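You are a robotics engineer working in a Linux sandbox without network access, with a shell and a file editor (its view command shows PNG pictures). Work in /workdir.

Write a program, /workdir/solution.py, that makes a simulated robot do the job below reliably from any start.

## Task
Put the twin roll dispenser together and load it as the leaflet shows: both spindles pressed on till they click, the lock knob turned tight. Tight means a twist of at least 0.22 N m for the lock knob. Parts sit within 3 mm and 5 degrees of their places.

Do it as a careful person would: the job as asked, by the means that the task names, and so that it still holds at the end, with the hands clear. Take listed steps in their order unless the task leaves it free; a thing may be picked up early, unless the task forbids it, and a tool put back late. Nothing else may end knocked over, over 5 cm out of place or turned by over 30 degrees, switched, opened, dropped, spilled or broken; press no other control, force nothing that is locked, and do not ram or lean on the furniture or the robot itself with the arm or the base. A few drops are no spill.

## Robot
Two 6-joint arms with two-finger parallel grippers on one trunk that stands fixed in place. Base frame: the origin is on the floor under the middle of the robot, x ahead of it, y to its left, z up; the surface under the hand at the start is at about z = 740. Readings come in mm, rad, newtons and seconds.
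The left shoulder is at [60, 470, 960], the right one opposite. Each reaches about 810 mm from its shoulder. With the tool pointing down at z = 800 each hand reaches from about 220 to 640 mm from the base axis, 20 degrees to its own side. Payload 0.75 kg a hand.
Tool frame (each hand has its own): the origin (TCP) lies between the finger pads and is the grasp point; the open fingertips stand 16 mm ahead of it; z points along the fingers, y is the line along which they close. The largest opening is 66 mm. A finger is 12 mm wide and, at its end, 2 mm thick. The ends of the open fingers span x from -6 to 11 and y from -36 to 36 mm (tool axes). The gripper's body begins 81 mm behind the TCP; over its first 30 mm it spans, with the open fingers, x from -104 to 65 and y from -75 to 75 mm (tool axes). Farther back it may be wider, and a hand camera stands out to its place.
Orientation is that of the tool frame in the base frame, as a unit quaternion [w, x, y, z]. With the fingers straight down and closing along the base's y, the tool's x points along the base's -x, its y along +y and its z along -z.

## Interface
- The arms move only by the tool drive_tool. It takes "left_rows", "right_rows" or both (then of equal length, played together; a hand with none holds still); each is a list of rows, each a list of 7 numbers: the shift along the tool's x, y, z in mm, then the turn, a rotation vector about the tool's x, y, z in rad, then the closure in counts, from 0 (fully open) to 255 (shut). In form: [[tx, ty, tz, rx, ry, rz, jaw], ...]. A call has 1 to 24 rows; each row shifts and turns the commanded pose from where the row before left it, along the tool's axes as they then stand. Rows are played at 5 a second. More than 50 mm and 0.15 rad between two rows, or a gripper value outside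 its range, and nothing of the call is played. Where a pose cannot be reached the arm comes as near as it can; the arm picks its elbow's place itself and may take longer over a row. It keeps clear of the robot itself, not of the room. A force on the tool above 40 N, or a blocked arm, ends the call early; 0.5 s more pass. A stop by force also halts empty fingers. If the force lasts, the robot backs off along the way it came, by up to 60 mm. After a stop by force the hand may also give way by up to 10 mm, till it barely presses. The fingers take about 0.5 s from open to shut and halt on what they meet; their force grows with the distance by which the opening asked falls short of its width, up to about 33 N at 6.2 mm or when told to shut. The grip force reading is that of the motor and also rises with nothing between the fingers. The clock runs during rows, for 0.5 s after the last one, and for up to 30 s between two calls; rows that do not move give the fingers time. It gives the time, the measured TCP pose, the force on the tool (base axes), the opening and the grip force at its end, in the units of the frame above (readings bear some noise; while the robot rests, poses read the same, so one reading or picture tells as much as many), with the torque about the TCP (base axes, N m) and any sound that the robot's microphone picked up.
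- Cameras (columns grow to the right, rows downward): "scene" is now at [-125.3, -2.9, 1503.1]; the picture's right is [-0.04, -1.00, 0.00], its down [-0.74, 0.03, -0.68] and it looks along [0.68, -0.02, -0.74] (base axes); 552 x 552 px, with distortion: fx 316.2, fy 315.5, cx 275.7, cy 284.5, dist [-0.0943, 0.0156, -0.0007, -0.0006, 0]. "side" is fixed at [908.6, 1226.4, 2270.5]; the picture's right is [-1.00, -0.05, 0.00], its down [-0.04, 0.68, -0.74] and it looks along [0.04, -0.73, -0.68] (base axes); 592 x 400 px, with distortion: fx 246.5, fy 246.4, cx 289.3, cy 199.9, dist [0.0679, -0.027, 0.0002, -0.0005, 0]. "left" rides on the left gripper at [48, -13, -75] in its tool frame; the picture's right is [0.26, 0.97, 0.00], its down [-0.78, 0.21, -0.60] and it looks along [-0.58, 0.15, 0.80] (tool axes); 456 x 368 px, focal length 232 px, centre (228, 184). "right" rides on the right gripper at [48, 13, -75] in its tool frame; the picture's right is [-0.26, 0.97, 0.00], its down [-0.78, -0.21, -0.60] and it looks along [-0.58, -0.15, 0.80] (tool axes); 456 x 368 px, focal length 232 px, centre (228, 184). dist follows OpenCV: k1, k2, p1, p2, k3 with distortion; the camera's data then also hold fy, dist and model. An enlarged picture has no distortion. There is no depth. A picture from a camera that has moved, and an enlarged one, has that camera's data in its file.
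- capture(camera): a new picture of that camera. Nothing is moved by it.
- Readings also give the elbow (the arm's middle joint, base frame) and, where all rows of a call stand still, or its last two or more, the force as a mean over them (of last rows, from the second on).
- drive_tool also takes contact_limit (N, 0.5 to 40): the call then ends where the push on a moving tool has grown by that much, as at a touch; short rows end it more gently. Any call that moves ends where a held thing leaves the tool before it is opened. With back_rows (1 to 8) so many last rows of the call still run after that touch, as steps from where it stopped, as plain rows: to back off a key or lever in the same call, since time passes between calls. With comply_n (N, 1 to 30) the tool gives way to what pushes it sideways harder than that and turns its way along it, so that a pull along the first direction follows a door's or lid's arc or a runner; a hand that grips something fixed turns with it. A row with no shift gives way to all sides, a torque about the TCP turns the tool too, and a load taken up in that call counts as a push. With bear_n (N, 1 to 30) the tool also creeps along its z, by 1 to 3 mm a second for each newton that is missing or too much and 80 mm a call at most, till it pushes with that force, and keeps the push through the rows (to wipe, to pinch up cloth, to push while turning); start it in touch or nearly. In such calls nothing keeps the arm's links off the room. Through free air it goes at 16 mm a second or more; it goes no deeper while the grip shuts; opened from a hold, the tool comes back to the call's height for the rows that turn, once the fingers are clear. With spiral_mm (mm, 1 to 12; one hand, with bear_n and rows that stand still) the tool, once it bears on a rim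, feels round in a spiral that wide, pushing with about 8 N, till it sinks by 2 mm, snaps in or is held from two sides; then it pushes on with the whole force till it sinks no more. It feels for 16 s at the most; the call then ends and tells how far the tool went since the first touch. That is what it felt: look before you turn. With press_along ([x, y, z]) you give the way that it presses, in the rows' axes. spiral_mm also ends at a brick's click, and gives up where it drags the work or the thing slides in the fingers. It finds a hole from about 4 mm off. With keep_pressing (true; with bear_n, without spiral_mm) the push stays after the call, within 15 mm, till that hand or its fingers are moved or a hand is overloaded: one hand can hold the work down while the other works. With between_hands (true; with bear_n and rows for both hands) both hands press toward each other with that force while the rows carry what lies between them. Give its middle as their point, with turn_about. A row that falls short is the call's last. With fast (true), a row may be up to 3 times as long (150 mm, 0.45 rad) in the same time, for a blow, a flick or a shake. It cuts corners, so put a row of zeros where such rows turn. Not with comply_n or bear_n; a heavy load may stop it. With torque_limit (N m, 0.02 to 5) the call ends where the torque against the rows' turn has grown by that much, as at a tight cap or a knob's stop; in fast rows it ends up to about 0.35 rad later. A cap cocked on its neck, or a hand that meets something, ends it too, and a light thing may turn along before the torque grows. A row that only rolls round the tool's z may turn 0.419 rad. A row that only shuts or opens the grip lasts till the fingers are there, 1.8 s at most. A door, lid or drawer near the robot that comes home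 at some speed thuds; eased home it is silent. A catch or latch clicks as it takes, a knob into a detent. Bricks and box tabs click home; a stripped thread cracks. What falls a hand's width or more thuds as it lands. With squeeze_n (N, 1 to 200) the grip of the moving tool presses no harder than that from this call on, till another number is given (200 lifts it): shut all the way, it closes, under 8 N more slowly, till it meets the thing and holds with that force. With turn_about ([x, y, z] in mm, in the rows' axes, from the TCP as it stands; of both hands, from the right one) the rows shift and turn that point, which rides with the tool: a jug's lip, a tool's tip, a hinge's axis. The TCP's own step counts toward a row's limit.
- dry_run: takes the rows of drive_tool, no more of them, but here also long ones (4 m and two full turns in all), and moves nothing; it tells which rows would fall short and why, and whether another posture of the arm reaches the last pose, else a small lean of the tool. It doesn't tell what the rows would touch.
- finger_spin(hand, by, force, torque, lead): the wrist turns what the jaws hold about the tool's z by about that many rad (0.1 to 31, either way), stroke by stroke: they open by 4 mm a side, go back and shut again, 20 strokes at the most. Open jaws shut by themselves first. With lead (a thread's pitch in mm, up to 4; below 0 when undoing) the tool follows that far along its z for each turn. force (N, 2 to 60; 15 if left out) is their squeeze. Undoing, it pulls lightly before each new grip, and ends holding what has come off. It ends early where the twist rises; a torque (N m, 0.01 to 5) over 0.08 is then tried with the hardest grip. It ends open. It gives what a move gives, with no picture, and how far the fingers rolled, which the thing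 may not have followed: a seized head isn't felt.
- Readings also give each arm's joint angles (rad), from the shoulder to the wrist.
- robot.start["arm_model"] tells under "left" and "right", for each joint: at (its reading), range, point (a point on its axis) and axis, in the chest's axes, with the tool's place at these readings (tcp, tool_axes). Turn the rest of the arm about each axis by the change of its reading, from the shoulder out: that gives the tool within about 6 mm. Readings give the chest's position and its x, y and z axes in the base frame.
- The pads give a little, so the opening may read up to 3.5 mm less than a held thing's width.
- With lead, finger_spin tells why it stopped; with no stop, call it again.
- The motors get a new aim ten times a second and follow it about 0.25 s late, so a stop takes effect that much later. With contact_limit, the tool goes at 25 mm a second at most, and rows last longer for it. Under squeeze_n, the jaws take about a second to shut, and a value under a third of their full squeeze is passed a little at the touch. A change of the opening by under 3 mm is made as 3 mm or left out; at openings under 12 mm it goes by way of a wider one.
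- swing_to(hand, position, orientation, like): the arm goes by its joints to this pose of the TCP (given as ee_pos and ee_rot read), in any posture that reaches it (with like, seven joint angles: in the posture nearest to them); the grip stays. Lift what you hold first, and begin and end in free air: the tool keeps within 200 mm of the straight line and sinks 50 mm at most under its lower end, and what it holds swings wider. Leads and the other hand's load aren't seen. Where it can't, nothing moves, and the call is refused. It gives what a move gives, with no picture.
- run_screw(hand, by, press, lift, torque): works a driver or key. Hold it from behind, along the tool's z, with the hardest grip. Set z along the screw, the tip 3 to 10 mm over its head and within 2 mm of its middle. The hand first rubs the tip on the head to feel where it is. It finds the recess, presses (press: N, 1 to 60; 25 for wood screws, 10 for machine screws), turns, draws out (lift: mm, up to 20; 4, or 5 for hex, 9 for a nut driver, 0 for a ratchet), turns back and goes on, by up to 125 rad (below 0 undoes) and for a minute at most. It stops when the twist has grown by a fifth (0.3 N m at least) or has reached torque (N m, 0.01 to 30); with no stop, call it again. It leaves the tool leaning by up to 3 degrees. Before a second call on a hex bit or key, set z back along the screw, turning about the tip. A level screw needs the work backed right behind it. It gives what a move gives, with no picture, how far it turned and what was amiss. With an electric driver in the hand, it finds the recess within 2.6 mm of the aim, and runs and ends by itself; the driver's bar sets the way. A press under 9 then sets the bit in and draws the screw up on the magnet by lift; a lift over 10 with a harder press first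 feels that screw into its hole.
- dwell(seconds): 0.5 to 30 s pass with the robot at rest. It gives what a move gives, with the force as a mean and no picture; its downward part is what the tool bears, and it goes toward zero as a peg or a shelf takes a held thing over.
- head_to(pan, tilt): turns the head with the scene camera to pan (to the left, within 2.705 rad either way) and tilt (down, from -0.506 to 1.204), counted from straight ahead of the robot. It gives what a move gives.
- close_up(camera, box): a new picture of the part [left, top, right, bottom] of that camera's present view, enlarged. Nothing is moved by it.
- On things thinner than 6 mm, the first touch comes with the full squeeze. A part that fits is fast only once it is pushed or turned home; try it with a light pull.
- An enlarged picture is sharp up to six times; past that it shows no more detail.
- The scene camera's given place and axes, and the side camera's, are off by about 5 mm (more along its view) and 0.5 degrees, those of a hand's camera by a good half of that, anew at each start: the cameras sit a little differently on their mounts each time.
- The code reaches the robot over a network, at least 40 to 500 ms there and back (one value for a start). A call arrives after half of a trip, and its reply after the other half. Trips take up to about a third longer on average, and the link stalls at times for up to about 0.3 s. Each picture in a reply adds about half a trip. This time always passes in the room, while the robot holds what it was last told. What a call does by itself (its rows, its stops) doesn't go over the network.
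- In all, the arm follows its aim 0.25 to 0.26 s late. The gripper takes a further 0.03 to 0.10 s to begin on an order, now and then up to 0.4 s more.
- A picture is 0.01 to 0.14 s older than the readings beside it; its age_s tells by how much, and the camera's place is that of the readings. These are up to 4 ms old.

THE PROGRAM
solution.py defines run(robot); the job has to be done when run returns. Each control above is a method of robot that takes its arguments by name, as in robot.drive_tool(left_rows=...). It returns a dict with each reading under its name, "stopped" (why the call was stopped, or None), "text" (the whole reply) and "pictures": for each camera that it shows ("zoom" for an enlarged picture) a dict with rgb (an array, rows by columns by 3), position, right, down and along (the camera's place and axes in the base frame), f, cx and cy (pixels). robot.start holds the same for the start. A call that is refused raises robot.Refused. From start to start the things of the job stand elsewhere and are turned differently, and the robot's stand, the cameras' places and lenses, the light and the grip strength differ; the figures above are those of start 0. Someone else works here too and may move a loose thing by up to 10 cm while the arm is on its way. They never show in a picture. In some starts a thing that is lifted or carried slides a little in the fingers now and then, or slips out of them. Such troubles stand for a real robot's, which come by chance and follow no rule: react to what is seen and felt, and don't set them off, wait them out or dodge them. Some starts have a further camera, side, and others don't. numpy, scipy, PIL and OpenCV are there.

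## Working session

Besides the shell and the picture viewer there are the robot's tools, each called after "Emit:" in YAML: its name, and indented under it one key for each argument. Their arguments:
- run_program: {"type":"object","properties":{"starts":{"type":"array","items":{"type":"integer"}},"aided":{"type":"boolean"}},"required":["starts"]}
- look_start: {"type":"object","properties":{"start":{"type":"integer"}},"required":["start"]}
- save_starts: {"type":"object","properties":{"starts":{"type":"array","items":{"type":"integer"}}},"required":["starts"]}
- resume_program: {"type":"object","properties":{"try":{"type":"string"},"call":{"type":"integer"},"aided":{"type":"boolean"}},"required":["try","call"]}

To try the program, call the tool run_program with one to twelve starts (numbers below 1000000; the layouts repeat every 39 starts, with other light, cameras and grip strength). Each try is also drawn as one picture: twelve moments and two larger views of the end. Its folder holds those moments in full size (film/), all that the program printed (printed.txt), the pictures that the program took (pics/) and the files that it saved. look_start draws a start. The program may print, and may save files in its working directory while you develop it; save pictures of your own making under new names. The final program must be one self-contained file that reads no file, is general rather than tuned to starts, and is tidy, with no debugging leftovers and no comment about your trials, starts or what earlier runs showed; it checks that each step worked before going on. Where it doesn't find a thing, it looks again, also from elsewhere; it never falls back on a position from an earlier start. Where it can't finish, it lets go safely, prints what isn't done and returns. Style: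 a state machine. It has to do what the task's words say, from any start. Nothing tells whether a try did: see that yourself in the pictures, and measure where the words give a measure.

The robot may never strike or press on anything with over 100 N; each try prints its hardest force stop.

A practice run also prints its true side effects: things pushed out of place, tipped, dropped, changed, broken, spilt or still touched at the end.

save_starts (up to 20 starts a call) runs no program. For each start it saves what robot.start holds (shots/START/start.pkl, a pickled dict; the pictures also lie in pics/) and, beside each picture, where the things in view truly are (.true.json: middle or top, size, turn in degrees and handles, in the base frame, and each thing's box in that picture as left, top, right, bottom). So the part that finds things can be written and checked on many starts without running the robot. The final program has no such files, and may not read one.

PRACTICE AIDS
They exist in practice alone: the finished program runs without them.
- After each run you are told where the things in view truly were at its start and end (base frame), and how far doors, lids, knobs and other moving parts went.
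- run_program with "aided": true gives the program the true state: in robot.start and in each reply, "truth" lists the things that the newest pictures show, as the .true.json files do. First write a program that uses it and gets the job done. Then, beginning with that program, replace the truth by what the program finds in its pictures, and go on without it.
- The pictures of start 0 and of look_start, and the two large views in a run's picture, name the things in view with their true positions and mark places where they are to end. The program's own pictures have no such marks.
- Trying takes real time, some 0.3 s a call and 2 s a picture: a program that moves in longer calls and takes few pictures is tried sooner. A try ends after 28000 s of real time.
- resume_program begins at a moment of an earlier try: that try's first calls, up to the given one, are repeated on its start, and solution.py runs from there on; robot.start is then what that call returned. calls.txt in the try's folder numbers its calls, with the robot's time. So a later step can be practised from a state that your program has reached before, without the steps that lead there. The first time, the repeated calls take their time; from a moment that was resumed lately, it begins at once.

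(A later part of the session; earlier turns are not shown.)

```bash
cd /workdir && cat src/40_shapes* src/45_vision*
```

```text
# ------------------------------------------------------------------- shapes

class Solid:
    """A convex body, given by its corners."""

    def __init__(self, points):
        hull = ConvexHull(points)
        self.points = hull.points[hull.vertices]
        self.faces = np.unique(hull.equations.round(3), axis=0)
        self.middle = self.points.mean(0)
        self.radius = length(self.points - self.middle).max()

    def entry(self, eye, rays):
        """How far each unit ray from the eye goes before it enters; inf if it misses or starts inside."""
        entry = np.full(len(rays), np.inf)
        near = length(np.cross(rays, self.middle - eye)) < self.radius
        if near.any() and (self.faces @ np.r_[eye, 1]).max() > 0:
            rate = rays[near] @ self.faces[:, :3].T + 1e-9
            crossing = -(self.faces @ np.r_[eye, 1]) / rate
            enter = np.where(rate < 0, crossing, 0).max(1)
            entry[near] = np.where(enter < np.where(rate > 0, crossing, np.inf).min(1), enter, np.inf)
        return entry


def circle(radius, z, x=0.0, y=0.0, sides=36):
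    angle = np.arange(sides) * 2 * np.pi / sides
    return np.c_[x + radius * np.cos(angle), y + radius * np.sin(angle), np.full(sides, z)]


def box(xs, ys, zs):
    return Solid(list(itertools.product(xs, ys, zs)))


def lathe(*profile, x=0.0, sides=36):
    """A round body through the (radius, z) points of a profile."""
    return Solid(np.vstack([circle(radius, z, x, sides=sides) for radius, z in profile]))


def rounded(half_x, half_y, *profile, xs=(-1, 1), ys=(-1, 1)):
    """A body over some corners of a rectangle, rounded off by the (radius, z) points of a profile."""
    return Solid(np.vstack([circle(radius, z, i * half_x, j * half_y, 16)
                            for i in xs for j in ys for radius, z in profile]))


def rectangle(xs, ys, z):
    return np.array([[xs[i], ys[j], z] for i, j in ((0, 0), (1, 0), (1, 1), (0, 1))], float)


def along_loop(loop, spacing):
    """Points spaced along a closed polygon, and its direction at each."""
    sides = np.roll(loop, -1, 0) - loop
    ends = np.cumsum(length(sides))
    count = int(ends[-1] / spacing) + 4
    places = (np.arange(count) + 0.5) * ends[-1] / count
    side = np.searchsorted(ends, places)
    direction = unit(sides)[side]
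    return loop[side] + sides[side] - direction * (ends[side] - places)[:, None], direction


UPRIGHT = np.eye(4)


@dataclass(eq=False)
class Shape:
    """A kind of thing, with its origin in the middle of its underside.

    holes are the mouths of dark openings, counterclockwise as seen from outside;
    period is the turn about z after which it looks the same (0 if it is round);
    rests are the ways in which it can stand or lie on the bench.
    """
    name: str
    solids: list
    holes: list = field(default_factory=list)
    period: float = 0.0
    mass: float = 0.03
    rests: tuple = (UPRIGHT,)

    def __post_init__(self):
        self.points = np.vstack([solid.points for solid in self.solids])
        self.low, self.high = self.points.min(0), self.points.max(0)
        self.middle = (self.low + self.high) / 2


PEG_X, FLOOR, POST_TOP = 64.0, 4.0, 143.0
SLOT = np.array([46.0, -61.5, FLOOR])
LYING = shift(-52, 0, 18) @ turn(Y, np.pi / 2)
COVER_WALL = ((7, 0), (7, 113), (5, 115))

PLATE = Shape(
    "back plate",
    [rounded(121, 69, (5.2, 0), (7, 3), (7, 13.7)), box((7, 85), (-67, -56), (13, 17.6)),
     lathe((6, 13), (6, 114), sides=16), lathe((3.8, 114), (3.8, POST_TOP), sides=16),
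     *(lathe((6, 13), (6, 20), x=x, sides=16) for x in (-PEG_X, PEG_X))],
    [rectangle((10, 82), (-63.8, -59.0), 17.6)], period=2 * np.pi, mass=0.27)
SPINDLE = Shape(
    "spindle", [lathe((18.1, 0), (18.1, 95.5), (13, 104))], [circle(7.3, 0)[::-1]], mass=0.08,
    rests=(LYING, UPRIGHT, shift(z=104) @ turn(Y, np.pi)))
RING = Shape("brake ring", [lathe((28, 0), (28, 9.3), (27, 10))], [circle(18.8, 9.3)], mass=0.02)
ROLL = Shape("roll", [lathe((23, 0), (52, 4), (52, 94.5), (23, 98), sides=48)], [circle(22.6, 98)], mass=0.12)
SHUTTER = Shape("shutter", [box((-35.5, 35.5), (-2, 2), (0, 90))], period=np.pi, rests=(shift(z=8),))
BLOCK = Shape("slotted block", [box((-45, 45), (-25, 25), (0, 28))], period=np.pi)
COVER = Shape(
    "cover",
    [rounded(117, 65, (7, 97), *COVER_WALL[1:]), rounded(117, 65, *COVER_WALL, ys=(1,)),
     *(rounded(117, 65, *COVER_WALL, xs=(side,)) for side in (-1, 1)),
     *(box((side * 82, side * 117), (-72, -69), (0, 97)) for side in (-1, 1)), lathe((21, 115), (21, 131))],
    [circle(4.5, 131)], period=2 * np.pi, mass=0.25)
KNOB = Shape(
    "lock knob",
    [Solid([[17.9 * np.cos(a), 17.9 * np.sin(a), z] for z in (8, 21.4)
            for a in np.add.outer(np.arange(6) * 60, (-7, 7)).ravel() * DEG]), lathe((11, 0), (11, 8))],
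    period=np.pi / 3, mass=0.02)

# A finger as it stands when shut, by its x range and thickness at some z; then the gripper's body.
FINGER = Solid([[x, y, z] for z, xs, thickness in ((16, (-2, 10), 2), (-29, (-10, 23), 21), (-81, (-22, 34), 21))
                for x in xs for y in (0, thickness)])
GRIPPER = (box((-25, 35), (-75, 75), (-110, -81)), box((-35, 35), (-32, 32), (-235, -105)),
           box((-112, -62), (-24, 24), (-150, -95)), box((-62, -35), (-24, 24), (-150, -115)),
           box((42, 68), (-26, 26), (-96, -68)))
ARM_LINK = box((-35, 35), (-35, 35), (-30, 330))


def gripper_bodies(width):
    """Poses in the tool frame and solids of a gripper that is open by this width."""
    fingers = [(np.diag([1, side, 1, 1]) @ shift(y=width / 2), FINGER) for side in (-1, 1)]
    return fingers + [(UPRIGHT, solid) for solid in GRIPPER]


def skin(bodies, spacing):
    """Points spread over the outsides of some bodies."""
    points = []
    for pose, solid in bodies:
        low, high = solid.points.min(0), solid.points.max(0)
        counts = np.ceil((high - low) / spacing).astype(int) + 1
        grid = np.stack(np.meshgrid(*map(np.linspace, low, high, counts)), -1).reshape(-1, 3)
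        depth = (grid @ solid.faces[:, :3].T + solid.faces[:, 3]).max(1)
        points.append(carry(pose, np.vstack([solid.points, grid[(depth < 0.5) & (depth > -0.7 * spacing)]])))
    return np.vstack(points)


class Thing:
    """A shape at a pose. With a carrier (a hand or the plate) it rides along with that.

    companions are bodies, in the thing's own frame, that always go with it and hide parts of it.
    """

    def __init__(self, shape, pose, companions=()):
        self.shape, self.local, self.carrier, self.companions = shape, pose, None, list(companions)
        self.mishaps, self.oriented = 0, shape is not COVER

    @property
    def pose(self):
        return self.local if self.carrier is None else self.carrier.pose @ self.local

    @pose.setter
    def pose(self, pose):
        self.local = pose if self.carrier is None else inverse(self.carrier.pose) @ pose

    def put_on(self, carrier):
        pose, self.carrier = self.pose, carrier
        self.pose = pose

    @property
    def middle(self):
        return carry(self.pose, self.shape.middle[None])[0]

    @property
    def points(self):
        return carry(self.pose, self.shape.points)

    @property
    def bodies(self):
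        pose = self.pose
        return [(pose, solid) for solid in self.shape.solids]


def bodies_of(things):
    return [body for thing in things for body in thing.bodies]


# ------------------------------------------------------------------- vision

# Colours as ln(red / green), ln(blue / green) and ln(brightness), each counted
# from that of the wood: the mean, then the spread.
COLOURS = (
    ("wood", (0, 0, -0.1), (0.05, 0.08, 0.4)),
    ("shade", (0.08, -0.12, -0.5), (0.08, 0.14, 0.4)),
    (PLATE, (-0.18, 0.25, 0.4), (0.04, 0.06, 0.28)),
    (SPINDLE, (-0.21, 0.32, -0.2), (0.05, 0.07, 0.28)),
    (RING, (0.55, -0.4, 0.0), (0.15, 0.25, 0.45)),
    (ROLL, (-0.04, 0.29, 0.3), (0.06, 0.06, 0.35)),
    (SHUTTER, (0.03, -0.85, 0.0), (0.1, 0.2, 0.45)),
    (SHUTTER, (-0.04, -0.35, 0.35), (0.06, 0.15, 0.2)),
    (BLOCK, (0.15, -0.25, -0.2), (0.07, 0.12, 0.35)),
    (COVER, (-0.55, 0.6, 0.0), (0.18, 0.15, 0.4)),
    (KNOB, (-0.14, 0.27, -1.1), (0.08, 0.1, 0.35)),
)
SURE = 0.5
ON_BENCH = np.array([20, 20, 0, 0, 0, 0.3])
ON_PEG = np.array([0.5, 0.5, 5, 0.01, 0.01, 0.005])
ON_POST = np.array([2, 2, 2, 0, 0, 0.1])
IN_HAND = np.array([3, 0.5, 3, 0.01, 0.08, 0.01])


def tones(rgb):
    level = np.log(rgb.astype(np.float32) + 4)
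    return np.dstack([np.minimum(level[..., 0] - level[..., 1], 0.9),
                      np.maximum(level[..., 2] - level[..., 1], -1.3),
                      np.log(rgb.mean(2, dtype=np.float32) + 4)])


def sort_colours(view, wood_tones):
    """Give a view the chance of each colour at each pixel. wood_tones keeps each camera's wood."""
    rgb = cv2.GaussianBlur(view.rgb, (0, 0), 0.8)
    tone, wood = tones(rgb), looks_wooden(rgb)
    if wood.mean() > 0.15 or view.camera not in wood_tones:
        wood_tones[view.camera] = np.percentile(tone[wood], (50, 70), axis=0)[(0, 0, 1), (0, 1, 2)] - (0, 0, 0.05)
    tone -= wood_tones[view.camera]
    chances = {}
    for key, mean, spread in COLOURS:
        distance = np.square((tone - np.float32(mean)) / np.float32(spread)).sum(2)
        chances[key] = chances.get(key, 0) + (1 + distance / 6) ** -5
    total = sum(chances.values()) + 1e-3
    view.colours = {key: value / total for key, value in chances.items()}
    view.colours[PLATE] += 0.8 * view.colours[SPINDLE]
    view.colours[SPINDLE] += 0.45 * view.colours[KNOB]
    return view


def sample(view, image, points):
    """An image's values where a grid of points shows."""
    pixels = view.project(points).astype(np.float32)
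    return cv2.remap(image, pixels[..., 0], pixels[..., 1], cv2.INTER_LINEAR, borderMode=cv2.BORDER_REPLICATE)


def first_hit(view, bodies, points):
    """How far in front of each point its line of sight meets a body; -inf if it meets none."""
    rays = unit(points - view.eye)
    entry = np.full(len(points), np.inf)
    for pose, solid in bodies:
        entry = np.minimum(entry, solid.entry((view.eye - pose[:3, 3]) @ pose[:3, :3], rays @ pose[:3, :3]))
    return length(points - view.eye) - entry


def silhouette(view, bodies):
    mask = np.zeros(view.size[::-1], np.uint8)
    for pose, solid in bodies:
        pixels = np.clip(view.project(carry(pose, solid.points)), -1e4, 1e4)
        cv2.fillConvexPoly(mask, cv2.convexHull(pixels.round().astype(np.int32)), 1)
    return mask


def outline(view, thing, hiding=(), spacing=2.0):
    """Points on a thing's visible edges, the way out of it across the line of sight, and which are of holes."""
    loops = []
    for pose, solid in thing.bodies:
        corners = carry(pose, solid.points)
        rays = unit(corners - view.eye)
        ahead = unit(rays.mean(0))
        across = unit(np.cross(ahead, [0.3, 0.5, 0.8]))
        flat = rays @ np.c_[across, np.cross(ahead, across)] / np.maximum(rays @ ahead, 0.02)[:, None]
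        loops.append((corners[cv2.convexHull(np.float32(flat * 500), returnPoints=False)[:, 0]], False))
    for hole in thing.shape.holes:
        mouth = carry(thing.pose, hole)
        if unit(np.cross(mouth[1] - mouth[0], mouth[2] - mouth[1])) @ unit(view.eye - mouth[0]) > 0.3:
            loops.append((mouth, True))
    parts = [(*along_loop(loop, spacing), hole) for loop, hole in loops]
    points, directions = (np.vstack([part[i] for part in parts]) for i in (0, 1))
    holes = np.concatenate([np.full(len(part[0]), part[2]) for part in parts])
    outward = unit(np.cross(directions, points - view.eye))
    own = first_hit(view, thing.bodies, points + outward * ~holes[:, None])
    keep = np.where(holes, own < 1, np.isinf(own)) & (view.local(points)[:, 2] > 20)
    keep &= view.shows(view.project(points), 3)
    hiding = [*hiding, *((thing.pose @ pose, solid) for pose, solid in thing.companions)]
    for step in (-1.5, 1.5):
        keep[keep] = first_hit(view, hiding, points[keep] + step * outward[keep]) < 1
    return points[keep], outward[keep], holes[keep]


def find_edges(view, shape, points, outward, holes, reach):
    """How far out the true edge lies from each outline point, and how clear it is (0 to 1)."""
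    pixel = np.median(view.local(points)[:, 2]) / view.f
    step = max(pixel / 2, reach / 20)
    rim = int(np.ceil(max(2 * pixel, reach / 4, 0.8) / step))
    count = int(np.ceil(reach / step)) + rim
    offsets = np.arange(-count, count + 1) * step
    lines = points[:, None] + offsets[:, None] * outward[:, None]
    aside = unit(np.cross(outward, points - view.eye))[:, None] * max(pixel, 0.6)
    image = view.rgb.astype(np.float32)
    colour = sum(sample(view, image, lines + side * aside) for side in (-1, 0, 1)) / 3
    colour = gaussian_filter1d(colour, 1.2, axis=1)
    own = gaussian_filter1d(sample(view, view.colours[shape], lines), rim / 3, axis=1)
    here, inside, outside = slice(rim, -rim), slice(0, -2 * rim), slice(2 * rim, None)
    slope = length(np.gradient(colour, axis=1))[:, here]
    level = colour.mean(2) + 20
    contrast = length(colour[:, inside] - colour[:, outside]) / (level[:, inside] + level[:, outside])
    fitting = np.where(holes[:, None], np.clip(3 * np.log(level[:, inside] / level[:, outside]), 0, 1),
                       (0.2 + own[:, inside]) * (1.2 - own[:, outside]) / 1.44)
    peaks = (slope >= np.roll(slope, 1, 1)) & (slope >= np.roll(slope, -1, 1))
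    merit = (peaks * np.sqrt(slope) * fitting * np.exp(-(offsets[here] / reach) ** 2))[:, 1:-1]
    row, best = np.arange(len(points)), merit.argmax(1) + 1
    fine = np.clip(peak_offset(*(slope[row, best + k] for k in (-1, 0, 1))), -0.5, 0.5)
    clear = np.minimum(contrast[row, best] / 0.15, 1) * np.minimum(2 * fitting[row, best], 1) * peaks[row, best]
    return offsets[here][best] + fine * step, clear, np.full(len(points), np.hypot(0.25, 0.4 * pixel))


def fit(thing, views, hiding, spread, frame=None, reaches=(8, 4, 2, 1.5)):
    """Move a thing until its outline lies on the edges in the views.

    spread tells how far it may be shifted and turned in the axes of frame (by
    default the base axes at its middle). Gives the share of the visible outline
    that lies on an edge, and that outline's length.
    """
    frame = shift(*thing.middle) if frame is None else frame
    moved, before = np.zeros(6), thing.pose
    for reach in reaches:
        rows, found = [], []
        for view in views:
            points, outward, holes = outline(view, thing, hiding)
            if len(points) >= 5:
                found.append(find_edges(view, thing.shape, points, outward, holes, reach))
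                normals = outward @ frame[:3, :3]
                rows.append(np.c_[normals, np.cross(carry(inverse(frame), points), normals)] * spread)
        if not rows:
            return 0.0, 0.0
        rows, (misses, clear, noise) = np.vstack(rows), np.hstack(found)
        step = np.zeros(6)
        for scale in (2, 1, 0.5, 0.25, 0.25):
            left = (misses - rows @ step) / np.maximum(scale * reach, 1.5 * noise)
            weight = 0.15 * clear / (noise * (1 + left ** 2)) ** 2
            step = np.linalg.solve(rows.T * weight @ rows + np.eye(6), rows.T * weight @ misses - moved)
        moved += step
        thing.pose = frame @ nudge(step * spread) @ inverse(frame) @ thing.pose
    if not thing.shape.period:
        thing.pose = thing.pose @ turn(Z, -heading(inverse(before) @ thing.pose))
    on_edge = abs(misses - rows @ step) < 2.2 * noise
    return float((np.minimum(2 * clear, 1) * on_edge).mean()), 2.0 * len(misses)


def likeness(views, thing, hiding):
    """How well colours and dark holes bear out a thing's outline: 1 at best, 0 for no sign of it."""
    marks = []
    for view in views:
        points, outward, holes = outline(view, thing, hiding)
        if len(points):
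            pairs = points[:, None] + outward[:, None] * np.array([[-1.7], [2.2]])
            own = sample(view, view.colours[thing.shape], pairs)
            level = np.log(sample(view, view.rgb, pairs).mean(2) + 10)
            marks += [(own[:, 0] - own[:, 1])[~holes], np.clip(4 * (level[:, 0] - level[:, 1]), 0, 1)[holes]]
    return float(np.concatenate(marks).mean()) if marks else 0.0


def guesses(view, shape, companions, seed):
    """For each way of resting, the thing near a seed point that the colours suit best."""
    size = shape.high - shape.low
    margin = np.clip(size[:2].max() / 14, 3, 10)
    steps = np.arange(-size[:2].max() / 3 - 8, size[:2].max() / 3 + 8, margin * 0.8)
    shifts = np.stack(np.meshgrid(steps, steps, [0]), -1).reshape(-1, 3)
    colour = cv2.GaussianBlur(view.colours[shape], (0, 0), 0.3 * margin * view.f / length(seed - view.eye))
    for rest in shape.rests:
        period = shape.period if abs(rest[2, 2]) > 0.5 else 2 * np.pi
        middle = carry(rest, shape.middle[None])[0]
        place = hit_level(view.eye, seed - view.eye, TABLE + min(middle[2], 10 if shape is PLATE else 60))
        ranked = []
        for yaw in np.arange(0, period + 1e-3, 2.4 * margin / size.max()):
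            thing = Thing(shape, shift(*place[:2], TABLE) @ turn(Z, yaw) @ rest, companions)
            points, outward, holes = outline(view, thing, spacing=size.max() / 16)
            if (~holes).sum() > 8:
                inside, outside = (sample(view, colour, (points + side * margin * outward)[~holes] + shifts[:, None])
                                   for side in (-0.7, 0.7))
                scores = (inside - outside).mean(1)
                thing.pose = shift(*shifts[scores.argmax()]) @ thing.pose
                ranked.append((scores.max(), thing))
        if ranked:
            yield max(ranked, key=lambda entry: entry[0])[1]


def half_turn(thing):
    pivot = shift(*thing.middle)
    return Thing(thing.shape, pivot @ turn(Z, np.pi) @ inverse(pivot) @ thing.pose, thing.companions)


def two_ways(thing):
    """Whether a thing differs from itself turned by half on the bench."""
    return thing.shape.period > np.pi or lies(thing.pose)


def judge(thing, views, hiding, spread=ON_BENCH, **options):
    """Fit a thing to the views; gives how sure it is to be there (0 to 1), or None if too little of it shows."""
    support, seen = fit(thing, views, hiding, spread, **options)
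    if seen < 0.5 * length(thing.shape.high - thing.shape.low):
        return None
    return (support + likeness(views, thing, hiding)) / 2


def find(view, shape, known, hiding, region, companions=()):
    """Look in a region (a mask) of a view for one more thing of a shape; gives it or None."""
    taken = silhouette(view, hiding + bodies_of(thing for thing in known if thing.shape is not PLATE))
    mask = np.uint8((view.colours[shape] > 0.5) & region & (cv2.dilate(taken, np.ones((5, 5))) == 0))
    hiding = hiding + bodies_of(known)
    radius = length(shape.high - shape.low) / 2
    best, best_score = None, SURE
    for _ in range(8):
        depth = cv2.distanceTransform(np.pad(mask, 1), cv2.DIST_L2, 3)[1:-1, 1:-1]
        if depth.max() < 2.5 or best_score > 0.7:
            break
        peak = np.array(np.unravel_index(depth.argmax(), depth.shape)[::-1])
        span = radius * view.f / view.local(hit_level(view.eye, view.rays(peak), TABLE))[2]
        core = np.argwhere(depth > 0.45 * depth.max())[:, ::-1]
        seed = core[length(core - peak) <= span].mean(0)
        for spot in (seed, peak):
            cv2.circle(mask, tuple(int(value) for value in spot), int(0.7 * span) + 3, 0, -1)
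        for guess in guesses(view, shape, companions, hit_level(view.eye, view.rays(seed), TABLE)):
            for thing in [guess, half_turn(guess)] if two_ways(guess) else [guess]:
                score = judge(thing, [view], hiding, reaches=(radius / 10 + 3, 5, 3, 2)) or 0
                score *= min(1, len(outline(view, thing, hiding)[0]) / (1.2 * radius))
                if score > best_score and not any(overlap(thing, other) for other in known):
                    best, best_score = thing, score
    return best


def overlap(one, other):
    """Whether two things on the bench would stand in each other."""
    if {one.shape, other.shape} == {SHUTTER, BLOCK}:
        return False
    hulls = [cv2.convexHull(np.float32(thing.points[:, :2])) for thing in (one, other)]
    return cv2.intersectConvexConvex(*hulls)[0] > 0.25 * min(map(cv2.contourArea, hulls))
```

```bash
cd /workdir && cat src/50_bench* && sed -n 1,250p src/60_plan*
```

```text
# -------------------------------------------------------------------- bench

IN_BLOCK = [(inverse(SHUTTER.rests[0]), BLOCK.solids[0])]
IN_SLOT = np.array([6, 0.7, 0, 0.02, 0.003, 0.01])
PARTS = (COVER, ROLL, ROLL, SHUTTER, PLATE, SPINDLE, SPINDLE, RING, RING, KNOB)
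CELL = 3.0


def disc(radius):
    return cv2.getStructuringElement(cv2.MORPH_ELLIPSE, (2 * int(radius) + 1,) * 2)


class Relief:
    """Heights over the bench, widened by a margin."""

    SHAPE = tuple(int(size / CELL) for size in BenchMap.SHAPE)

    def __init__(self, ground, bodies, margin):
        heights = ground
        for pose, solid in bodies:
            points = carry(pose, solid.points)
            layer = np.zeros_like(heights)
            hull = cv2.convexHull(np.int32(16 * self.cells(points)[:, ::-1]))
            heights = np.maximum(heights, cv2.fillConvexPoly(layer, hull, float(points[:, 2].max()), shift=4))
        self.heights, self.margin = cv2.dilate(heights, disc(margin / CELL)), margin

    @staticmethod
    def cells(points):
        return (points[..., :2] - BenchMap.ORIGIN) / CELL

    @classmethod
    def places(cls):
        return np.moveaxis(np.indices(cls.SHAPE), 0, -1) * CELL + BenchMap.ORIGIN

    @classmethod
    def lookup(cls, grid, points):
        cells = np.clip(np.rint(cls.cells(points)).astype(int), 0, np.subtract(cls.SHAPE, 1))
        return grid[cells[..., 0], cells[..., 1]]

    def depth(self, poses, points):
        """For each pose, how deep the deepest of the points that it carries lies under the relief."""
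        depths = [np.zeros(0)]
        for first in range(0, len(poses), 200):
            carried = carry(poses[first:first + 200], points)
            depths.append((self.lookup(self.heights, carried) - carried[..., 2]).max(-1))
        return np.concatenate(depths)


# The robot's own platform, and the same with the gap that the robot keeps to it.
PLATFORM = np.float32(840 * (Relief.places()[..., 0] < 176))
KEEP_OUT = Relief(np.float32(850 * (Relief.places()[..., 0] < 190)), [], 0)


class Bench:
    """What stands where: the parts, the block, and the heights of all else."""

    def __init__(self):
        self.things = []
        self.ground = np.full(Relief.SHAPE, TABLE, np.float32)
        self.top = np.zeros(Relief.SHAPE, bool)
        self.bare = np.zeros(Relief.SHAPE, bool)

    def all(self, shape):
        return [thing for thing in self.things if thing.shape is shape]

    def one(self, shape):
        return next(iter(self.all(shape)), None)

    def loose(self, shape):
        return [thing for thing in self.all(shape) if not isinstance(thing.carrier, Thing)]

    def others(self, thing):
        """Everything but a thing and what rides on it."""
        return [other for other in self.things if thing not in (other, other.carrier)]

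    def with_riders(self, thing):
        return bodies_of(other for other in self.things if thing in (other, other.carrier))

    def mass(self, thing):
        return sum(other.shape.mass for other in self.things if thing in (other, other.carrier))

    def put_down(self, thing):
        """Take a thing off its carrier and let it rest on the bench below."""
        thing.put_on(None)
        rest = thing.shape.rests[0]
        thing.pose = shift(*thing.pose[:2, 3], TABLE) @ turn(Z, heading(thing.pose @ inverse(rest))) @ rest

    def relief(self, margin, *without):
        standing = [thing for thing in self.things if not isinstance(thing.carrier, Hand)
                    and thing not in without and thing.carrier not in without]
        return Relief(np.maximum(self.ground, PLATFORM), bodies_of(standing), margin)

    def missing(self):
        shapes = list(PARTS)
        for thing in self.things:
            if thing.shape in shapes:
                shapes.remove(thing.shape)
        return shapes

    def outline_top(self, view):
        """Find the bench's near and side edges in the map, around the large patches that have just the wood's tone."""
        x, y = np.moveaxis(Relief.places(), -1, 0)
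        rgb = sample(view, cv2.blur(view.rgb, (5, 5)), np.dstack([x, y, np.full(x.shape, TABLE)]))
        wood = (abs(tones(rgb) - np.median(tones(rgb)[looks_wooden(rgb)], 0)) < (0.07, 0.105, 0.7)).all(2) & (x < 700)
        _, patches = cv2.connectedComponents(cv2.morphologyEx(np.uint8(wood), cv2.MORPH_OPEN, disc(1)))
        wood = (patches > 0) & (np.bincount(patches.ravel())[patches] * CELL ** 2 > 70000)
        along, across = x[wood.sum(1) * CELL > 500], y[:, wood.sum(0) * CELL > 90]
        if not along.size:
            raise Trouble("the bench does not show")
        self.top = (x > along.min() + 3) & (y > across.min() + 10) & (y < across.max() - 10)

    def region(self, view):
        """Pixels of a view in which parts may show."""
        rays = view.rays(np.moveaxis(np.indices(view.size[::-1]), 0, -1)[..., ::-1])
        spots = hit_level(view.eye, rays, TABLE + 15)
        return Relief.lookup(self.top, spots + (15, 0, 0)) & (rays[..., 2] < -0.3) & (spots[..., 0] < 830)

    def map_the_rest(self, view, hiding):
        """Note where the bench is bare, and how high anything unknown may be.

        What is hidden counts as bare if no part is missing and nothing unknown stands near it.
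        """
        wood = sum(view.colours[key] for key in ("wood", "shade", BLOCK)) > 0.4
        known = cv2.dilate(silhouette(view, hiding + bodies_of(self.things)), disc(6)) > 0
        strange = cv2.morphologyEx(np.uint8(~wood & ~known & view.rgb.any(2)), cv2.MORPH_OPEN, disc(7))
        maybe = cv2.morphologyEx(np.uint8(strange | known), cv2.MORPH_CLOSE, disc(12))
        places = np.dstack([Relief.places(), np.full(Relief.SHAPE, TABLE)])
        standing = (sample(view, strange, places) > 0) & self.top
        hidden = sample(view, np.uint8(known), places) > 0
        if not self.missing():
            hidden &= cv2.dilate(np.uint8(standing), disc(100 / CELL)) > 0
        self.bare = ~standing & self.top & (self.bare | ~hidden)
        for thing in self.things:
            if not isinstance(thing.carrier, Hand):
                self.bare |= Relief(np.zeros_like(self.ground), thing.bodies, 9).heights > 0
        ground = np.full(Relief.SHAPE, TABLE, np.float32)
        for height in range(20, 320, 20):
            ground[standing] = TABLE + height
            standing &= sample(view, maybe, places + [0, 0, height]) > 0
        self.ground = np.where(hidden & ~self.bare, np.maximum(self.ground, ground), ground)

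    def hiding(self, thing, arms):
        return arms + bodies_of(other for other in self.things if other is not thing)

    def mark(self, thing):
        """What shows best where a thing stands: the cover once it is on the plate, else the thing itself."""
        return next((cover for cover in self.all(COVER) if cover.carrier is thing), thing)

    def track(self, thing, views, arms):
        """Refit a standing thing; gives how sure it is to be there, or None if it is hidden."""
        before = thing.pose
        if thing.shape is SHUTTER:
            block = self.one(BLOCK)
            fit(block, views, self.hiding(block, arms), ON_BENCH / 4, reaches=(5, 3, 2))
            middle = block.pose @ SHUTTER.rests[0]
            thing.pose = middle @ shift((inverse(middle) @ before)[0, 3])
            score = judge(thing, views, self.hiding(thing, arms), IN_SLOT, frame=thing.pose)
        else:
            mark = self.mark(thing)
            seen = Thing(mark.shape, mark.pose)
            score = judge(seen, views, self.hiding(mark, arms))
            thing.pose = seen.pose @ inverse(mark.pose) @ before
        if score is None or score < SURE:
            thing.pose = before
        return score

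    def reorient(self, thing, views, arms):
        """Turn a thing by half if the views suit that better; gives by how much they favour the way it then has."""
        ways = [Thing(thing.shape, thing.pose), half_turn(thing)]
        scores = [judge(way, views, self.hiding(thing, arms)) or 0 for way in ways]
        if scores[1] > max(scores[0], SURE) + 0.01:
            thing.pose = half_turn(thing).pose
        return abs(scores[0] - scores[1]) * (max(scores) > SURE)

    def find_over(self, part, views, arms, highest):
        """A part as it shows on the plate, where it is taken to be or caught up to some height above; else None."""
        hiding = [body for body in self.hiding(part, arms) if body[1] is not PLATE.solids[0]]
        fits = []
        for height in np.arange(0, highest, 9):
            seen = Thing(part.shape, shift(z=height) @ part.pose)
            fits.append(((judge(seen, views, hiding, ON_PEG) or 0) - 0.1 * bool(height), seen))
        score, seen = max(fits, key=lambda entry: entry[0])
        return seen if score > 0.35 else None

    def update(self, view, hiding):
        """Bring all that is known up to date with a map of the bench."""
        for thing in [thing for thing in self.things if not thing.carrier and thing.shape is not BLOCK]:
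            score = self.track(thing, [view], hiding)
            if score is not None and score < SURE:
                if thing.shape is PLATE:
                    self.find_plate_again(view, hiding)
                else:
                    self.things.remove(thing)
            elif thing.shape is SPINDLE and thing.mishaps:
                self.reorient(thing, [view], hiding)
        self.search(view, hiding)
        self.map_the_rest(view, hiding)

    def find_plate_again(self, view, hiding):
        """Find the plate with all that is on it after it was shifted."""
        plate = self.one(PLATE)
        riders = [thing for thing in self.things if thing.carrier is plate]
        mark = self.mark(plate)
        companions = [(inverse(mark.pose) @ pose, solid) for pose, solid in bodies_of(riders) if mark is plate]
        found = find(view, mark.shape, self.others(plate), hiding, self.region(view), companions)
        if not found:
            raise Trouble("the back plate does not show")
        if riders and abs(wrap(heading(found.pose) - heading(mark.pose))) > np.pi / 2:
            found = half_turn(found)
        plate.pose = found.pose @ inverse(mark.pose) @ plate.pose

    def search(self, view, hiding):
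        """Look in a view for the parts that are missing."""
        region = self.region(view)
        for shape in self.missing():
            thing = find(view, shape, self.things, hiding, region, IN_BLOCK if shape is SHUTTER else ())
            if thing and shape is SHUTTER:
                self.things = self.others(self.one(BLOCK)) if self.one(BLOCK) else self.things
                self.things.append(Thing(BLOCK, thing.pose @ IN_BLOCK[0][0]))
                thing.companions = []
            if thing:
                self.things.append(thing)


# ----------------------------------------------------------------- planning

@dataclass
class Handling:
    """How a kind of part is held.

    One of the spots (in the part's frame) is brought to one of the contacts (in the
    tool frame) with the fingers leaning by one of the pitches (degrees). They come
    and go with the opening, and hold the width with the squeeze (N).
    """
    spots: list
    contacts: list
    pitches: range
    width: float
    opening: float
    squeeze: float = 200.0


HANDLING = {
    PLATE: Handling([(0, 0, 131)], [(4, 0, 7)], range(-20, 56, 15), 8, 36),
    SPINDLE: Handling([(0, 0, z) for z in (20, 70, 84)], [(4, 0, 4)], range(-45, 56, 10), 36, 62),
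    RING: Handling([(0, 0, 8)], [(4, 0, 9.5)], range(-30, 41, 10), 56, 66),
    ROLL: Handling([(0, 0, 80), (0, 0, 90)], [(4, -36, 5), (4, 36, 5)], range(-30, 31, 15), 30, 46, 8),
    SHUTTER: Handling([(x, 0, 80) for x in (-28, 28)], [(4, 0, 8)], range(-40, 41, 10), 4, 12),
    COVER: Handling([(0, 0, 123)], [(4, 0, 10)], range(-30, 41, 10), 42, 60),
    KNOB: Handling([(0, 0, 15)], [(0, 0, 7)], range(-40, 41, 20), 33, 46),
}
PICK_HOVER = 50.0
FARTHEST = 690.0
CLEARING = 2.0
PARKED = np.array([-0.78, -0.39, 1.9, 0.0, 1.63, 0.0])


@dataclass(eq=False)
class Seat:
    """A part's place in the plate's frame.

    A hand serves it up to reach from its shoulder. The part starts to go in
    at mouth above it, and may be let go from drop above it.
    """
    shape: Shape
    pose: np.ndarray
    reach: float
    mouth: float
    drop: float = 0.0
    part: Thing = None

    def goals(self):
        """The poses in the plate's frame in which a part fills this seat."""
        period = self.shape.period if self.shape in (SHUTTER, COVER) else 15 * DEG
        return self.pose @ turn(Z, np.arange(0, 2 * np.pi - 0.01, period))


def leaflet():
    """The seats in the order in which they are filled."""
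    pegs = (-PEG_X, PEG_X)
    return [*(Seat(SPINDLE, shift(x, 0, FLOOR), 690, 16) for x in pegs),
            *(Seat(RING, shift(x, 0, FLOOR), 670, 104, 30) for x in pegs),
            *(Seat(ROLL, shift(x, 0, FLOOR + 10), 585, 94, 36) for x in pegs),
            Seat(SHUTTER, shift(*SLOT), 570, 13.6),
            Seat(COVER, shift(z=FLOOR), 640, POST_TOP - FLOOR),
            Seat(KNOB, shift(z=FLOOR + 131), 570, 8)]


@dataclass(eq=False)
class Move:
    """A hand takes a thing by a grip (the tool's pose in the thing's frame) to a goal.

    With a seat the goal is in the plate's frame; without one it is a spot on the bench.
    The hand lets go from rise above the goal.
    """
    cost: float
    hand: Hand
    thing: Thing
    grip: np.ndarray
    goal: np.ndarray
    rise: float
    seat: Seat = None

    @property
    def hover(self):
        return self.seat.mouth + 7 if self.seat else 22.0


@functools.cache
def hand_points(width):
    return skin(gripper_bodies(width), 11)


def distance_from(side, poses):
    return length(poses[..., :2, 3] - shoulder(side)[:2])


def grips_for(thing):
    """Tool poses in a thing's frame by which it can be taken as it stands."""
    way, pose = HANDLING[thing.shape], thing.pose
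    if lies(pose):
        skews = np.add.outer((0, 180), (-28, -14, 0, 14, 28)).reshape(-1, 1) * DEG
        facings = turn(Z, np.arctan2(pose[1, 2], pose[0, 2]) + skews) @ turn(X, np.array([-15, 0, 15]) * DEG)
    else:
        facings = turn(Z, heading(pose) + np.arange(0, 360, {SHUTTER: 180, KNOB: 60}.get(thing.shape, 15)) * DEG)
    attitudes = (facings.reshape(-1, 1, 4, 4) @ pointing(0, np.array(way.pitches) * DEG)).reshape(-1, 4, 4)
    tools = np.concatenate([shift(*spot) @ attitudes @ shift(*-np.array(contact))
                            for spot in carry(pose, np.array(way.spots)) for contact in way.contacts])
    tips = carry(tools, np.array([[x, side * (way.opening / 2 + 2), 16] for x in (-2, 10) for side in (-1, 1)]))
    back = np.maximum(TABLE + 1.5 - tips[..., 2].min(1), 0) / -tools[:, 2, 2]
    grips = (inverse(pose) @ tools @ shift(z=-back))[way.contacts[0][2] + back < 13.5]
    if thing.shape is ROLL:
        # Upright fingers go deep into the core; leaning ones would meet its rim there.
        grips = grips[(lean(grips) > 174 * DEG) == (grips[:, 2, 3] < 88)]
    if thing.shape is SPINDLE:
        points = carry(grips, hand_points(way.opening))
        beside = (points[..., 2] > -3) & (points[..., 2] < SPINDLE.high[2] + 3)
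        grips = grips[~(beside & (length(points[..., :2]) < SPINDLE.high[0] + 2.5)).any(1)]
    return grips


def grip_costs(shape, grips, seated):
    """What speaks against some grips, for a part that goes to its seat or that is only put down."""
    if shape is SPINDLE:
        skew, off_middle = abs(grips[:, 2, 1]), abs(grips[:, 2, 3] - 70)
        return np.where(seated & ((skew > 0.12) | (off_middle > 25)), np.inf, 6 * skew + off_middle / 30)
    if shape in (ROLL, KNOB):
        return np.where(lean(grips) > 174 * DEG, 0, np.inf if seated else 1)
    return 0.5 * grips[:, 0, 1] ** 2 * (shape is COVER)


def platform_depth(hand, tools, points):
    """How deep the robot takes its gripper to be in its platform; it goes by its own readings."""
    return KEEP_OUT.depth(tool_pose(hand.side, hand.rig.calibration.joints(hand.side, tools)), points)


def levelled(poses, share):
    """Tool poses turned about the wrist, so that on its way from the first to the last the load tilts no more than it must."""
    upward = unit(np.outer(1 - share, poses[0, 2, :3]) + np.outer(share, poses[-1, 2, :3]))
    upward = np.einsum("nij,nj->ni", poses[:, :3, :3], upward)
    righting = unit(np.cross(upward, (0, 0, 1))) * np.arccos(upward[:, 2:].clip(-1, 1))
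    wrists = poses @ shift(z=-HAND)
    wrists[:, :3, :3] = Rotation.from_rotvec(righting).as_matrix() @ wrists[:, :3, :3]
    return wrists @ shift(z=HAND)


def arch_over(hand, poses, points, near, wide):
    """Raise a crossing until some points clear the near relief and, as far as the arm reaches, are well above the wide one.

    Gives the way up, across and down, the clearance that it lacks, and whether it is sound.
    """
    steps = np.arange(len(poses))
    slope = 10 * np.maximum(abs(steps - steps[:, None]) - 1, 0)
    ends = poses[[0, -1]]
    stretches = length(hand.wrists(shift(z=near.depth(ends, points).clip(0) + 12) @ ends)).clip(575, 601)
    stretches = np.interp(steps / steps[-1], (0, 0.4, 0.6, 1), (stretches[0], 575, 575, stretches[1]))

    def arch(need):
        lift = (need.clip(0, 300) - slope).max(1)
        return np.minimum(np.maximum.accumulate(lift), np.maximum.accumulate(lift[::-1])[::-1])

    def raised(heights, at=steps):
        """Joint angles and poses that the arm takes to raise some poses, and how far it strays from the vertical."""
        aims = shift(z=heights) @ poses[at]
        q = hand.joints(aims, stretches[at])
        tools = hand.rig.calibration.tool(hand.side, q)
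        return q, tools, length(tools[..., :3, 3] - aims[..., :3, 3]) + 300 * length(tools[..., :3, 2] - aims[..., :3, 2])

    ladder = np.arange(0, 240, 8.0)
    ceiling = np.r_[0, ladder][(raised(ladder[:, None])[2] < 60).cumprod(0).sum(0)]
    lift = least = wanted = np.zeros(len(poses))
    for again in range(3):
        _, tools, stray = raised(lift)
        if stray.max() > 1 or not again:
            touching = np.maximum(near.depth(tools, points) + 1.3 * near.margin,
                                  platform_depth(hand, tools, hand_points(hand.OPENING)) + 8)
            least, wanted = np.maximum([least, wanted], [arch(lift + touching), arch(lift + wide.depth(tools, points) + 32)])
            lift = np.maximum(least, np.minimum(wanted, (ceiling + slope).min(1)))
    up, down = (np.r_[np.linspace(0, height, int(height / 16) + 2), height] for height in lift[[0, -1]])
    q, path, stray = raised(np.r_[up, lift[::3], down[::-1]], np.r_[[0] * len(up), steps[::3], [-1] * len(down)])
    sound = (within_limits(q, 0.08).all() and abs(np.diff(q, axis=0)).max() < 0.45 and stray.max() < 80
             and (near.depth(path[stray > 5], points) < 0).all())
    return path, np.maximum(wanted - lift, 0).mean() + stray.mean() / 8, sound


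def route(hand, start, end, points, near, wide):
    """Tool poses from start to end that take some points over a relief, and whether that way is sound."""
    first, last = hand.joints(np.array([start, end]))
    rows = int((abs(last - first) / (0.045, 0.08, 0.08, 0.1, 0.1, 0.1)).max()) + 4
    share = (1 - np.cos(np.linspace(0, np.pi, 3 * rows + 1))) / 2
    ways = []
    for level, tuck in itertools.product((True, False), (0, 0.3, 0.6)):
        bulge = np.outer(np.sin(np.pi * share), (0, -tuck, tuck, 0, 0, 0))
        poses = hand.rig.calibration.tool(hand.side, first + np.outer(share, last - first) + bulge)
        path, lack, sound = arch_over(hand, levelled(poses, share) if level else poses, points, near, wide)
        ways.append((not sound, not level if sound else level, lack + 5 * tuck, path))
        if sound and lack < 1.5 or tuck == 0.6 and not min(way[0] for way in ways):
            break
    flawed, *_, path = min(ways, key=lambda way: way[:3])
    return path, not flawed


class Planner:
    """Finds moves for one thing among all the others."""

    def __init__(self, rig, bench, thing):
        self.rig, self.bench, self.thing = rig, bench, thing
        self.tight, self.near, self.wide = (bench.relief(margin, thing) for margin in (3, 9, 21))
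        self.points = hand_points(HANDLING[thing.shape].opening)
        if thing.carrier:
            self.grips, self.picking = inverse(thing.local)[None], {thing.carrier: np.zeros(1)}
        else:
            grips = grips_for(thing)
            variety = thing.mishaps * np.random.default_rng(thing.mishaps).random(len(grips))
            picking = {hand: self.effort(hand, thing.pose @ grips, variety, PICK_HOVER)[0] for hand in rig.hands.values()}
            usable = np.isfinite(list(picking.values())).any(0)
            self.grips = grips[usable]
            self.picking = {hand: cost[usable] for hand, cost in picking.items() if np.isfinite(cost).any()}

    def strain(self, hand, tools, hover):
        """How awkward tool poses are; the heavier the thing, the more bent the elbow has to be."""
        q, above = (self.rig.calibration.joints(hand.side, shift(z=height) @ tools) for height in (0, hover))
        cost = strain(q) + strain(above) + 0.6 * (np.pi - lean(tools)) ** 2
        return np.where(q[..., 2] > 0.2 + 1.15 * self.bench.mass(self.thing), cost, np.inf)

    def effort(self, hand, tools, cost, hover, drop=0.0):
        """Some costs plus what it takes to reach tool poses, and how far above each the hand has to stop."""
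        cost = cost + np.zeros(tools.shape[:-2])
        cost[np.isfinite(cost)] += self.strain(hand, tools[np.isfinite(cost)], hover)
        tried = np.isfinite(cost) & (cost <= np.sort(cost, axis=None)[:1200][-1])
        rise, crowded = np.full(cost.shape, np.inf), np.zeros(cost.shape)
        rise[tried] = np.maximum(self.tight.depth(tools[tried], self.points) + 1, 0)
        clear = rise <= drop
        clear[clear] = platform_depth(hand, tools[clear], self.points) < 0
        crowded[clear] = self.near.depth(tools[clear], self.points) > rise[clear]
        return np.where(clear, cost + rise / 25 + crowded, np.inf), rise

    def moves(self, goals, goal_costs, seat=None):
        """The best few moves of each hand to one of the goals."""
        frame = self.bench.one(PLATE).pose if seat else UPRIGHT
        hover, drop = (seat.mouth + 10, seat.drop) if seat else (PICK_HOVER, 0)
        for hand, picking in self.picking.items() if len(goals) else ():
            cost = goal_costs[:, None] + picking + grip_costs(self.thing.shape, self.grips, bool(seat))
            if self.thing.shape is ROLL:
                # A roll swings round to leaning fingers, so its goal has to be in reach of upright ones too.
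                cost[np.ix_(distance_from(hand.side, frame @ goals) > 560, lean(self.grips) < 174 * DEG)] = np.inf
            cost, rise = self.effort(hand, frame @ goals[:, None] @ self.grips, cost, hover, drop)
            for i in np.argsort(cost.min(1))[:12]:
                for j in np.argsort(cost[i])[:2]:
                    if np.isfinite(cost[i, j]):
                        yield Move(cost[i, j], hand, self.thing, self.grips[j], goals[i], rise[i, j], seat)
```

```bash
cd /workdir && sed -n 251,470p src/60_plan*
```

```text
    def to_seats(self, seats):
        return [move for seat in seats for move in self.moves(seat.goals(), np.zeros(len(seat.goals())), seat)]

    def free_spots(self, yaws, room, gone=()):
        """Poses in which the thing would rest on bare wood with some room around it, once some parts are gone."""
        rest = self.thing.shape.rests[0]
        x, y = np.mgrid[240:640:15, -660:661:15].reshape(2, -1, 1)
        spots = (shift(x, y, TABLE) @ turn(Z, yaws)).reshape(-1, 4, 4)
        free = cv2.erode(np.uint8(self.bench.bare), disc(6 / CELL)) > 0
        free &= self.bench.relief(room, self.thing, *gone).heights <= TABLE
        rim = cv2.convexHull(np.float32(carry(rest, self.thing.shape.points)[:, :2]))[:, 0]
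        rim = along_loop(np.pad(rim, ((0, 0), (0, 1))), 20)[0]
        for scale in (0, 0.33, 0.67, 1):
            centred = rim.mean(0) + scale * (rim - rim.mean(0))
            spots = spots[Relief.lookup(free, carry(spots, centred)).all(1)]
        return spots @ rest

    def crowding(self, spots, room, gone=()):
        return self.bench.relief(room, self.thing, *gone).depth(spots, self.thing.shape.points[::3]) > 5

    def to_stopover(self, seats, station):
        """Moves that put the thing down where a hand can take it on to a seat of the plate at a station."""
        shape = self.thing.shape
        if shape is SHUTTER or not self.picking:
            return []
        grips = grips_for(Thing(shape, shift(z=TABLE) @ shape.rests[0]))
        goals = station @ np.concatenate([seat.goals() for seat in seats])
        fitting = {hand: self.effort(hand, goals[:, None] @ grips, grip_costs(shape, grips, True),
                                     seats[0].mouth + 10, seats[0].drop)[0].min(0) for hand in self.rig.hands.values()}
        fitting = {hand: cost for hand, cost in fitting.items() if np.isfinite(cost).any()}
        spots = self.free_spots(np.arange(0, 360, 30) * DEG, 15)
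        for hands in (self.picking, fitting):
            spots = spots[sum((distance_from(hand.side, spots) < FARTHEST for hand in hands), np.zeros(len(spots))) > 0]
        spots = spots[~in_the_way(shape, spots, station, 12)]
        spots = np.random.default_rng(0).permutation(spots)[:400]
        onward = np.full(len(spots), np.inf)
        for hand, cost in fitting.items():
            tools = spots[:, None] @ grips[np.isfinite(cost)]
            onward = np.minimum(onward, (cost[np.isfinite(cost)] + self.strain(hand, tools, PICK_HOVER)).min(1))
        onward += self.crowding(spots, 36) + in_the_way(shape, spots, station, 60)
        return list(self.moves(spots, onward + 3))

    def aside(self, parts):
        """Moves that put the thing down well away from some parts."""
        if self.thing.shape is SHUTTER:
            return []
        spots = np.random.default_rng(0).permutation(self.free_spots(np.arange(0, 360, 30) * DEG, 21))[:400]
        nearest = np.min([length(spots[:, :3, 3] - thing.middle) for thing in (*parts, self.bench.one(PLATE))], 0)
        return list(self.moves(spots, np.maximum(400 - nearest, 0) / 50 + self.crowding(spots, 45)))

    def to_station(self, seats, limit, movable):
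        """Moves that bring the plate to where its remoteness and the clearing of that spot cost less than a limit."""
        plate = self.thing
        spots = self.free_spots(heading(plate.pose) + np.arange(-180, 180, 10) * DEG, 15, movable)
        costs = remoteness(self.bench, seats, spots)
        spots, costs = spots[costs < limit], costs[costs < limit]
        costs += sum(CLEARING * in_the_way(part.shape, part.pose, spots) for part in movable)
        spots, costs = spots[costs < limit], costs[costs < limit]
        costs += abs(wrap(heading(spots) - heading(plate.pose))) + length(spots[:, :3, 3] - plate.pose[:3, 3]) / 400
        costs += 1.5 * self.crowding(spots, 30, movable) + 1.0 * self.crowding(spots, 60, movable)
        best = np.argsort(costs)
        best = np.r_[best[:150], best[150::len(best) // 300 + 1]]
        return list(self.moves(spots[best], costs[best]))

    def carrying(self, move, start):
        """The route by which a move carries its thing from a tool pose to above its goal."""
        frame = self.bench.one(PLATE).pose if move.seat else UPRIGHT
        points = carry(inverse(self.thing.pose @ move.grip), skin(self.bench.with_riders(self.thing), 16))
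        return route(move.hand, start, shift(z=move.hover) @ frame @ move.goal @ move.grip,
                     np.vstack([self.points, points]), self.near, self.wide)

    def works(self, move):
        """Whether the hand gets to the thing, and with it to the goal."""
        pick = self.thing.pose @ move.grip
        parked = self.rig.calibration.tool(move.hand.side, PARKED)
        return self.carrying(move, pick)[1] and (self.thing.carrier or route(
            move.hand, parked, shift(z=PICK_HOVER) @ pick, self.points, self.near, self.wide)[1])


def in_the_way(shape, poses, stations, room=0.0):
    """Whether a part would be under the plate at a station, or too near it to be picked up later."""
    points = carry(inverse(stations) @ poses, shape.points[::len(shape.points) // 24 + 1])
    gap = (abs(points[..., :2]) - PLATE.high[:2]).max(-1).min(-1)
    return gap < room + (70 if shape is KNOB else 18)


def remoteness(bench, seats, plate_poses):
    """How hard it would be to fill some seats with the plate at these poses.

    The plate can be moved again before the closing, so until then the closing counts no more
    than such a move; with both rolls on, that move is about as much as an arm can lift.
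    """
    loading = closing = 0
    for seat in seats:
        costs = []
        distances = np.array([[distance_from(side, part.pose) for part in bench.loose(seat.shape)] or [0] for side in SIDES])
        for side, far in zip(SIDES, (distances > np.maximum(FARTHEST, distances.min(0))).mean(1)):
            beyond = distance_from(side, plate_poses @ seat.pose) - seat.reach
            costs.append((np.maximum(beyond + 60, 0) / 45) ** 2 + 20 * (beyond > 0)
                         + far * {SHUTTER: 100, ROLL: 40, KNOB: 20, COVER: 10}.get(seat.shape, 4))
        if seat.shape in (SHUTTER, COVER, KNOB):
            closing = closing + np.minimum(*costs)
        else:
            loading = loading + np.minimum(*costs)
    rolls = sum(seat.shape is ROLL for seat in seats)
    return loading + np.minimum(closing, (np.inf, 25, 12)[rolls] + closing / 40)


@contextlib.contextmanager
def supposing(thing, local, carrier=None):
    """Plan as if a thing stood somewhere else."""
    before, thing.carrier, thing.local = (thing.carrier, thing.local), carrier, local
    yield
    thing.carrier, thing.local = before


def first_that_works(options, sequel=None, tries=8):
    """The cheapest of some (move, planner) pairs that works and after which the sequel finds a way on."""
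    for move, planner in sorted(options, key=lambda option: option[0].cost):
        if not planner.works(move):
            continue
        if move.seat or not sequel:
            return move
        with supposing(move.thing, move.goal):
            goes_on = sequel(move.thing)
        tries -= 1
        if goes_on or not tries:
            return move if goes_on else None
    return None


class Strategy:
    """Chooses the next move toward filling the empty seats in their order.

    The plate is brought to a station that both hands reach well; small parts that lie there
    are put aside first. Then each part goes to its seat, by a stopover if it needs another grip.
    """

    def __init__(self, rig, bench, empty):
        self.rig, self.bench, self.empty = rig, bench, empty
        self.plate, self.shape = bench.one(PLATE), empty[0].shape

    def seats(self, shape):
        return [seat for seat in self.empty if seat.shape is shape]

    def next_move(self):
        held = next((thing for thing in self.bench.things if isinstance(thing.carrier, Hand)), None)
        if held:
            return self.going_on(held)
        parts = self.bench.loose(self.shape)
        if self.shape is KNOB:
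            return self.fitting(parts) or self.making_room(parts)
        movable = [part for shape in (SPINDLE, RING, ROLL, KNOB) for part in self.bench.loose(shape)]
        hurdle = np.interp(self.bench.mass(self.plate), (0.27, 0.6, 0.7), (3, 8, 18))
        move = self.shifting_plate(remoteness(self.bench, self.empty, self.plate.pose) - hurdle, movable)
        if self.shape is COVER and not move and not self.knob_follows():
            move = (self.clearing(self.bench.one(KNOB), self.plate.pose, lambda _: self.knob_follows())
                    or self.shifting_plate(np.inf, movable, lambda _: self.fitting(parts) and self.knob_follows()))
        return (move or self.fitting(parts) or self.making_room(parts)
                or self.shifting_plate(np.inf, movable, lambda _: self.fitting(parts)))

    def going_on(self, held):
        """The best move for a part that is in the hand; after repeated mishaps it is put down for a new grip."""
        if held is self.plate:
            move = self.shifting_plate(np.inf, [])
        else:
            fits = held.shape is self.shape and (held.mishaps < 2 or held.shape is SHUTTER)
            move = fits and self.fitting([held]) or self.clearing(held, self.plate.pose)
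        planner = Planner(self.rig, self.bench, held)
        return move or first_that_works([(move, planner) for move in planner.aside([])])

    def knob_follows(self):
        """Whether the knob can still be fitted once the cover is on and the plate cannot be moved any more."""
        with supposing(self.bench.one(COVER), self.empty[0].pose, self.plate):
            return not self.bench.one(KNOB) or Strategy(self.rig, self.bench, self.empty[1:]).next_move()

    def fitting(self, parts, stopovers=True):
        """The best move for one of some parts toward its seat."""
        seats, planners = self.seats(self.shape), [Planner(self.rig, self.bench, part) for part in parts]
        options = [(move, planner) for planner in planners for move in planner.to_seats(seats)]
        move = first_that_works(options)
        if stopovers and (not move or move.cost > 4.5):
            options += [(move, planner) for planner in planners for move in planner.to_stopover(seats, self.plate.pose)]
            move = first_that_works(options, lambda part: self.fitting([part], False))
        return move

    def clearing(self, part, station, sequel=None):
        """A move that takes a part out of the way of the plate at a station."""
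        planner = Planner(self.rig, self.bench, part)
        moves = planner.to_stopover(self.seats(part.shape), station)
        return first_that_works([(move, planner) for move in moves], sequel, 3)

    def making_room(self, parts):
        """A move of a neighbour after which one of some parts can be fitted."""
        others = [thing for thing in self.bench.things
                  if thing.shape is not self.shape and self.seats(thing.shape) and not thing.carrier]
        for thing in sorted(others, key=lambda thing: min(length(thing.middle - part.middle) for part in parts))[:3]:
            planner = Planner(self.rig, self.bench, thing)
            options = [(move, planner) for move in planner.aside(parts)]
            if move := first_that_works(options, lambda _: self.fitting(parts), 2):
                return move
        return None

    def shifting_plate(self, limit, movable, sequel=None):
        """A move of the plate to a station that costs less than a limit, or of a part that lies there."""
        planner = Planner(self.rig, self.bench, self.plate)
        moves = planner.to_station(self.empty, limit, movable) if limit > 0 else []
        for move in sorted(moves, key=lambda move: move.cost)[:24:2]:
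            blockers = [part for part in movable if in_the_way(part.shape, part.pose, move.goal)]
            if not first_that_works([(move, planner)], None if blockers else sequel):
                continue
            if not blockers:
                return move
            if all(clearings := [self.clearing(part, move.goal) for part in blockers]):
                return min(clearings, key=lambda clearing: clearing.cost)
        return None
```

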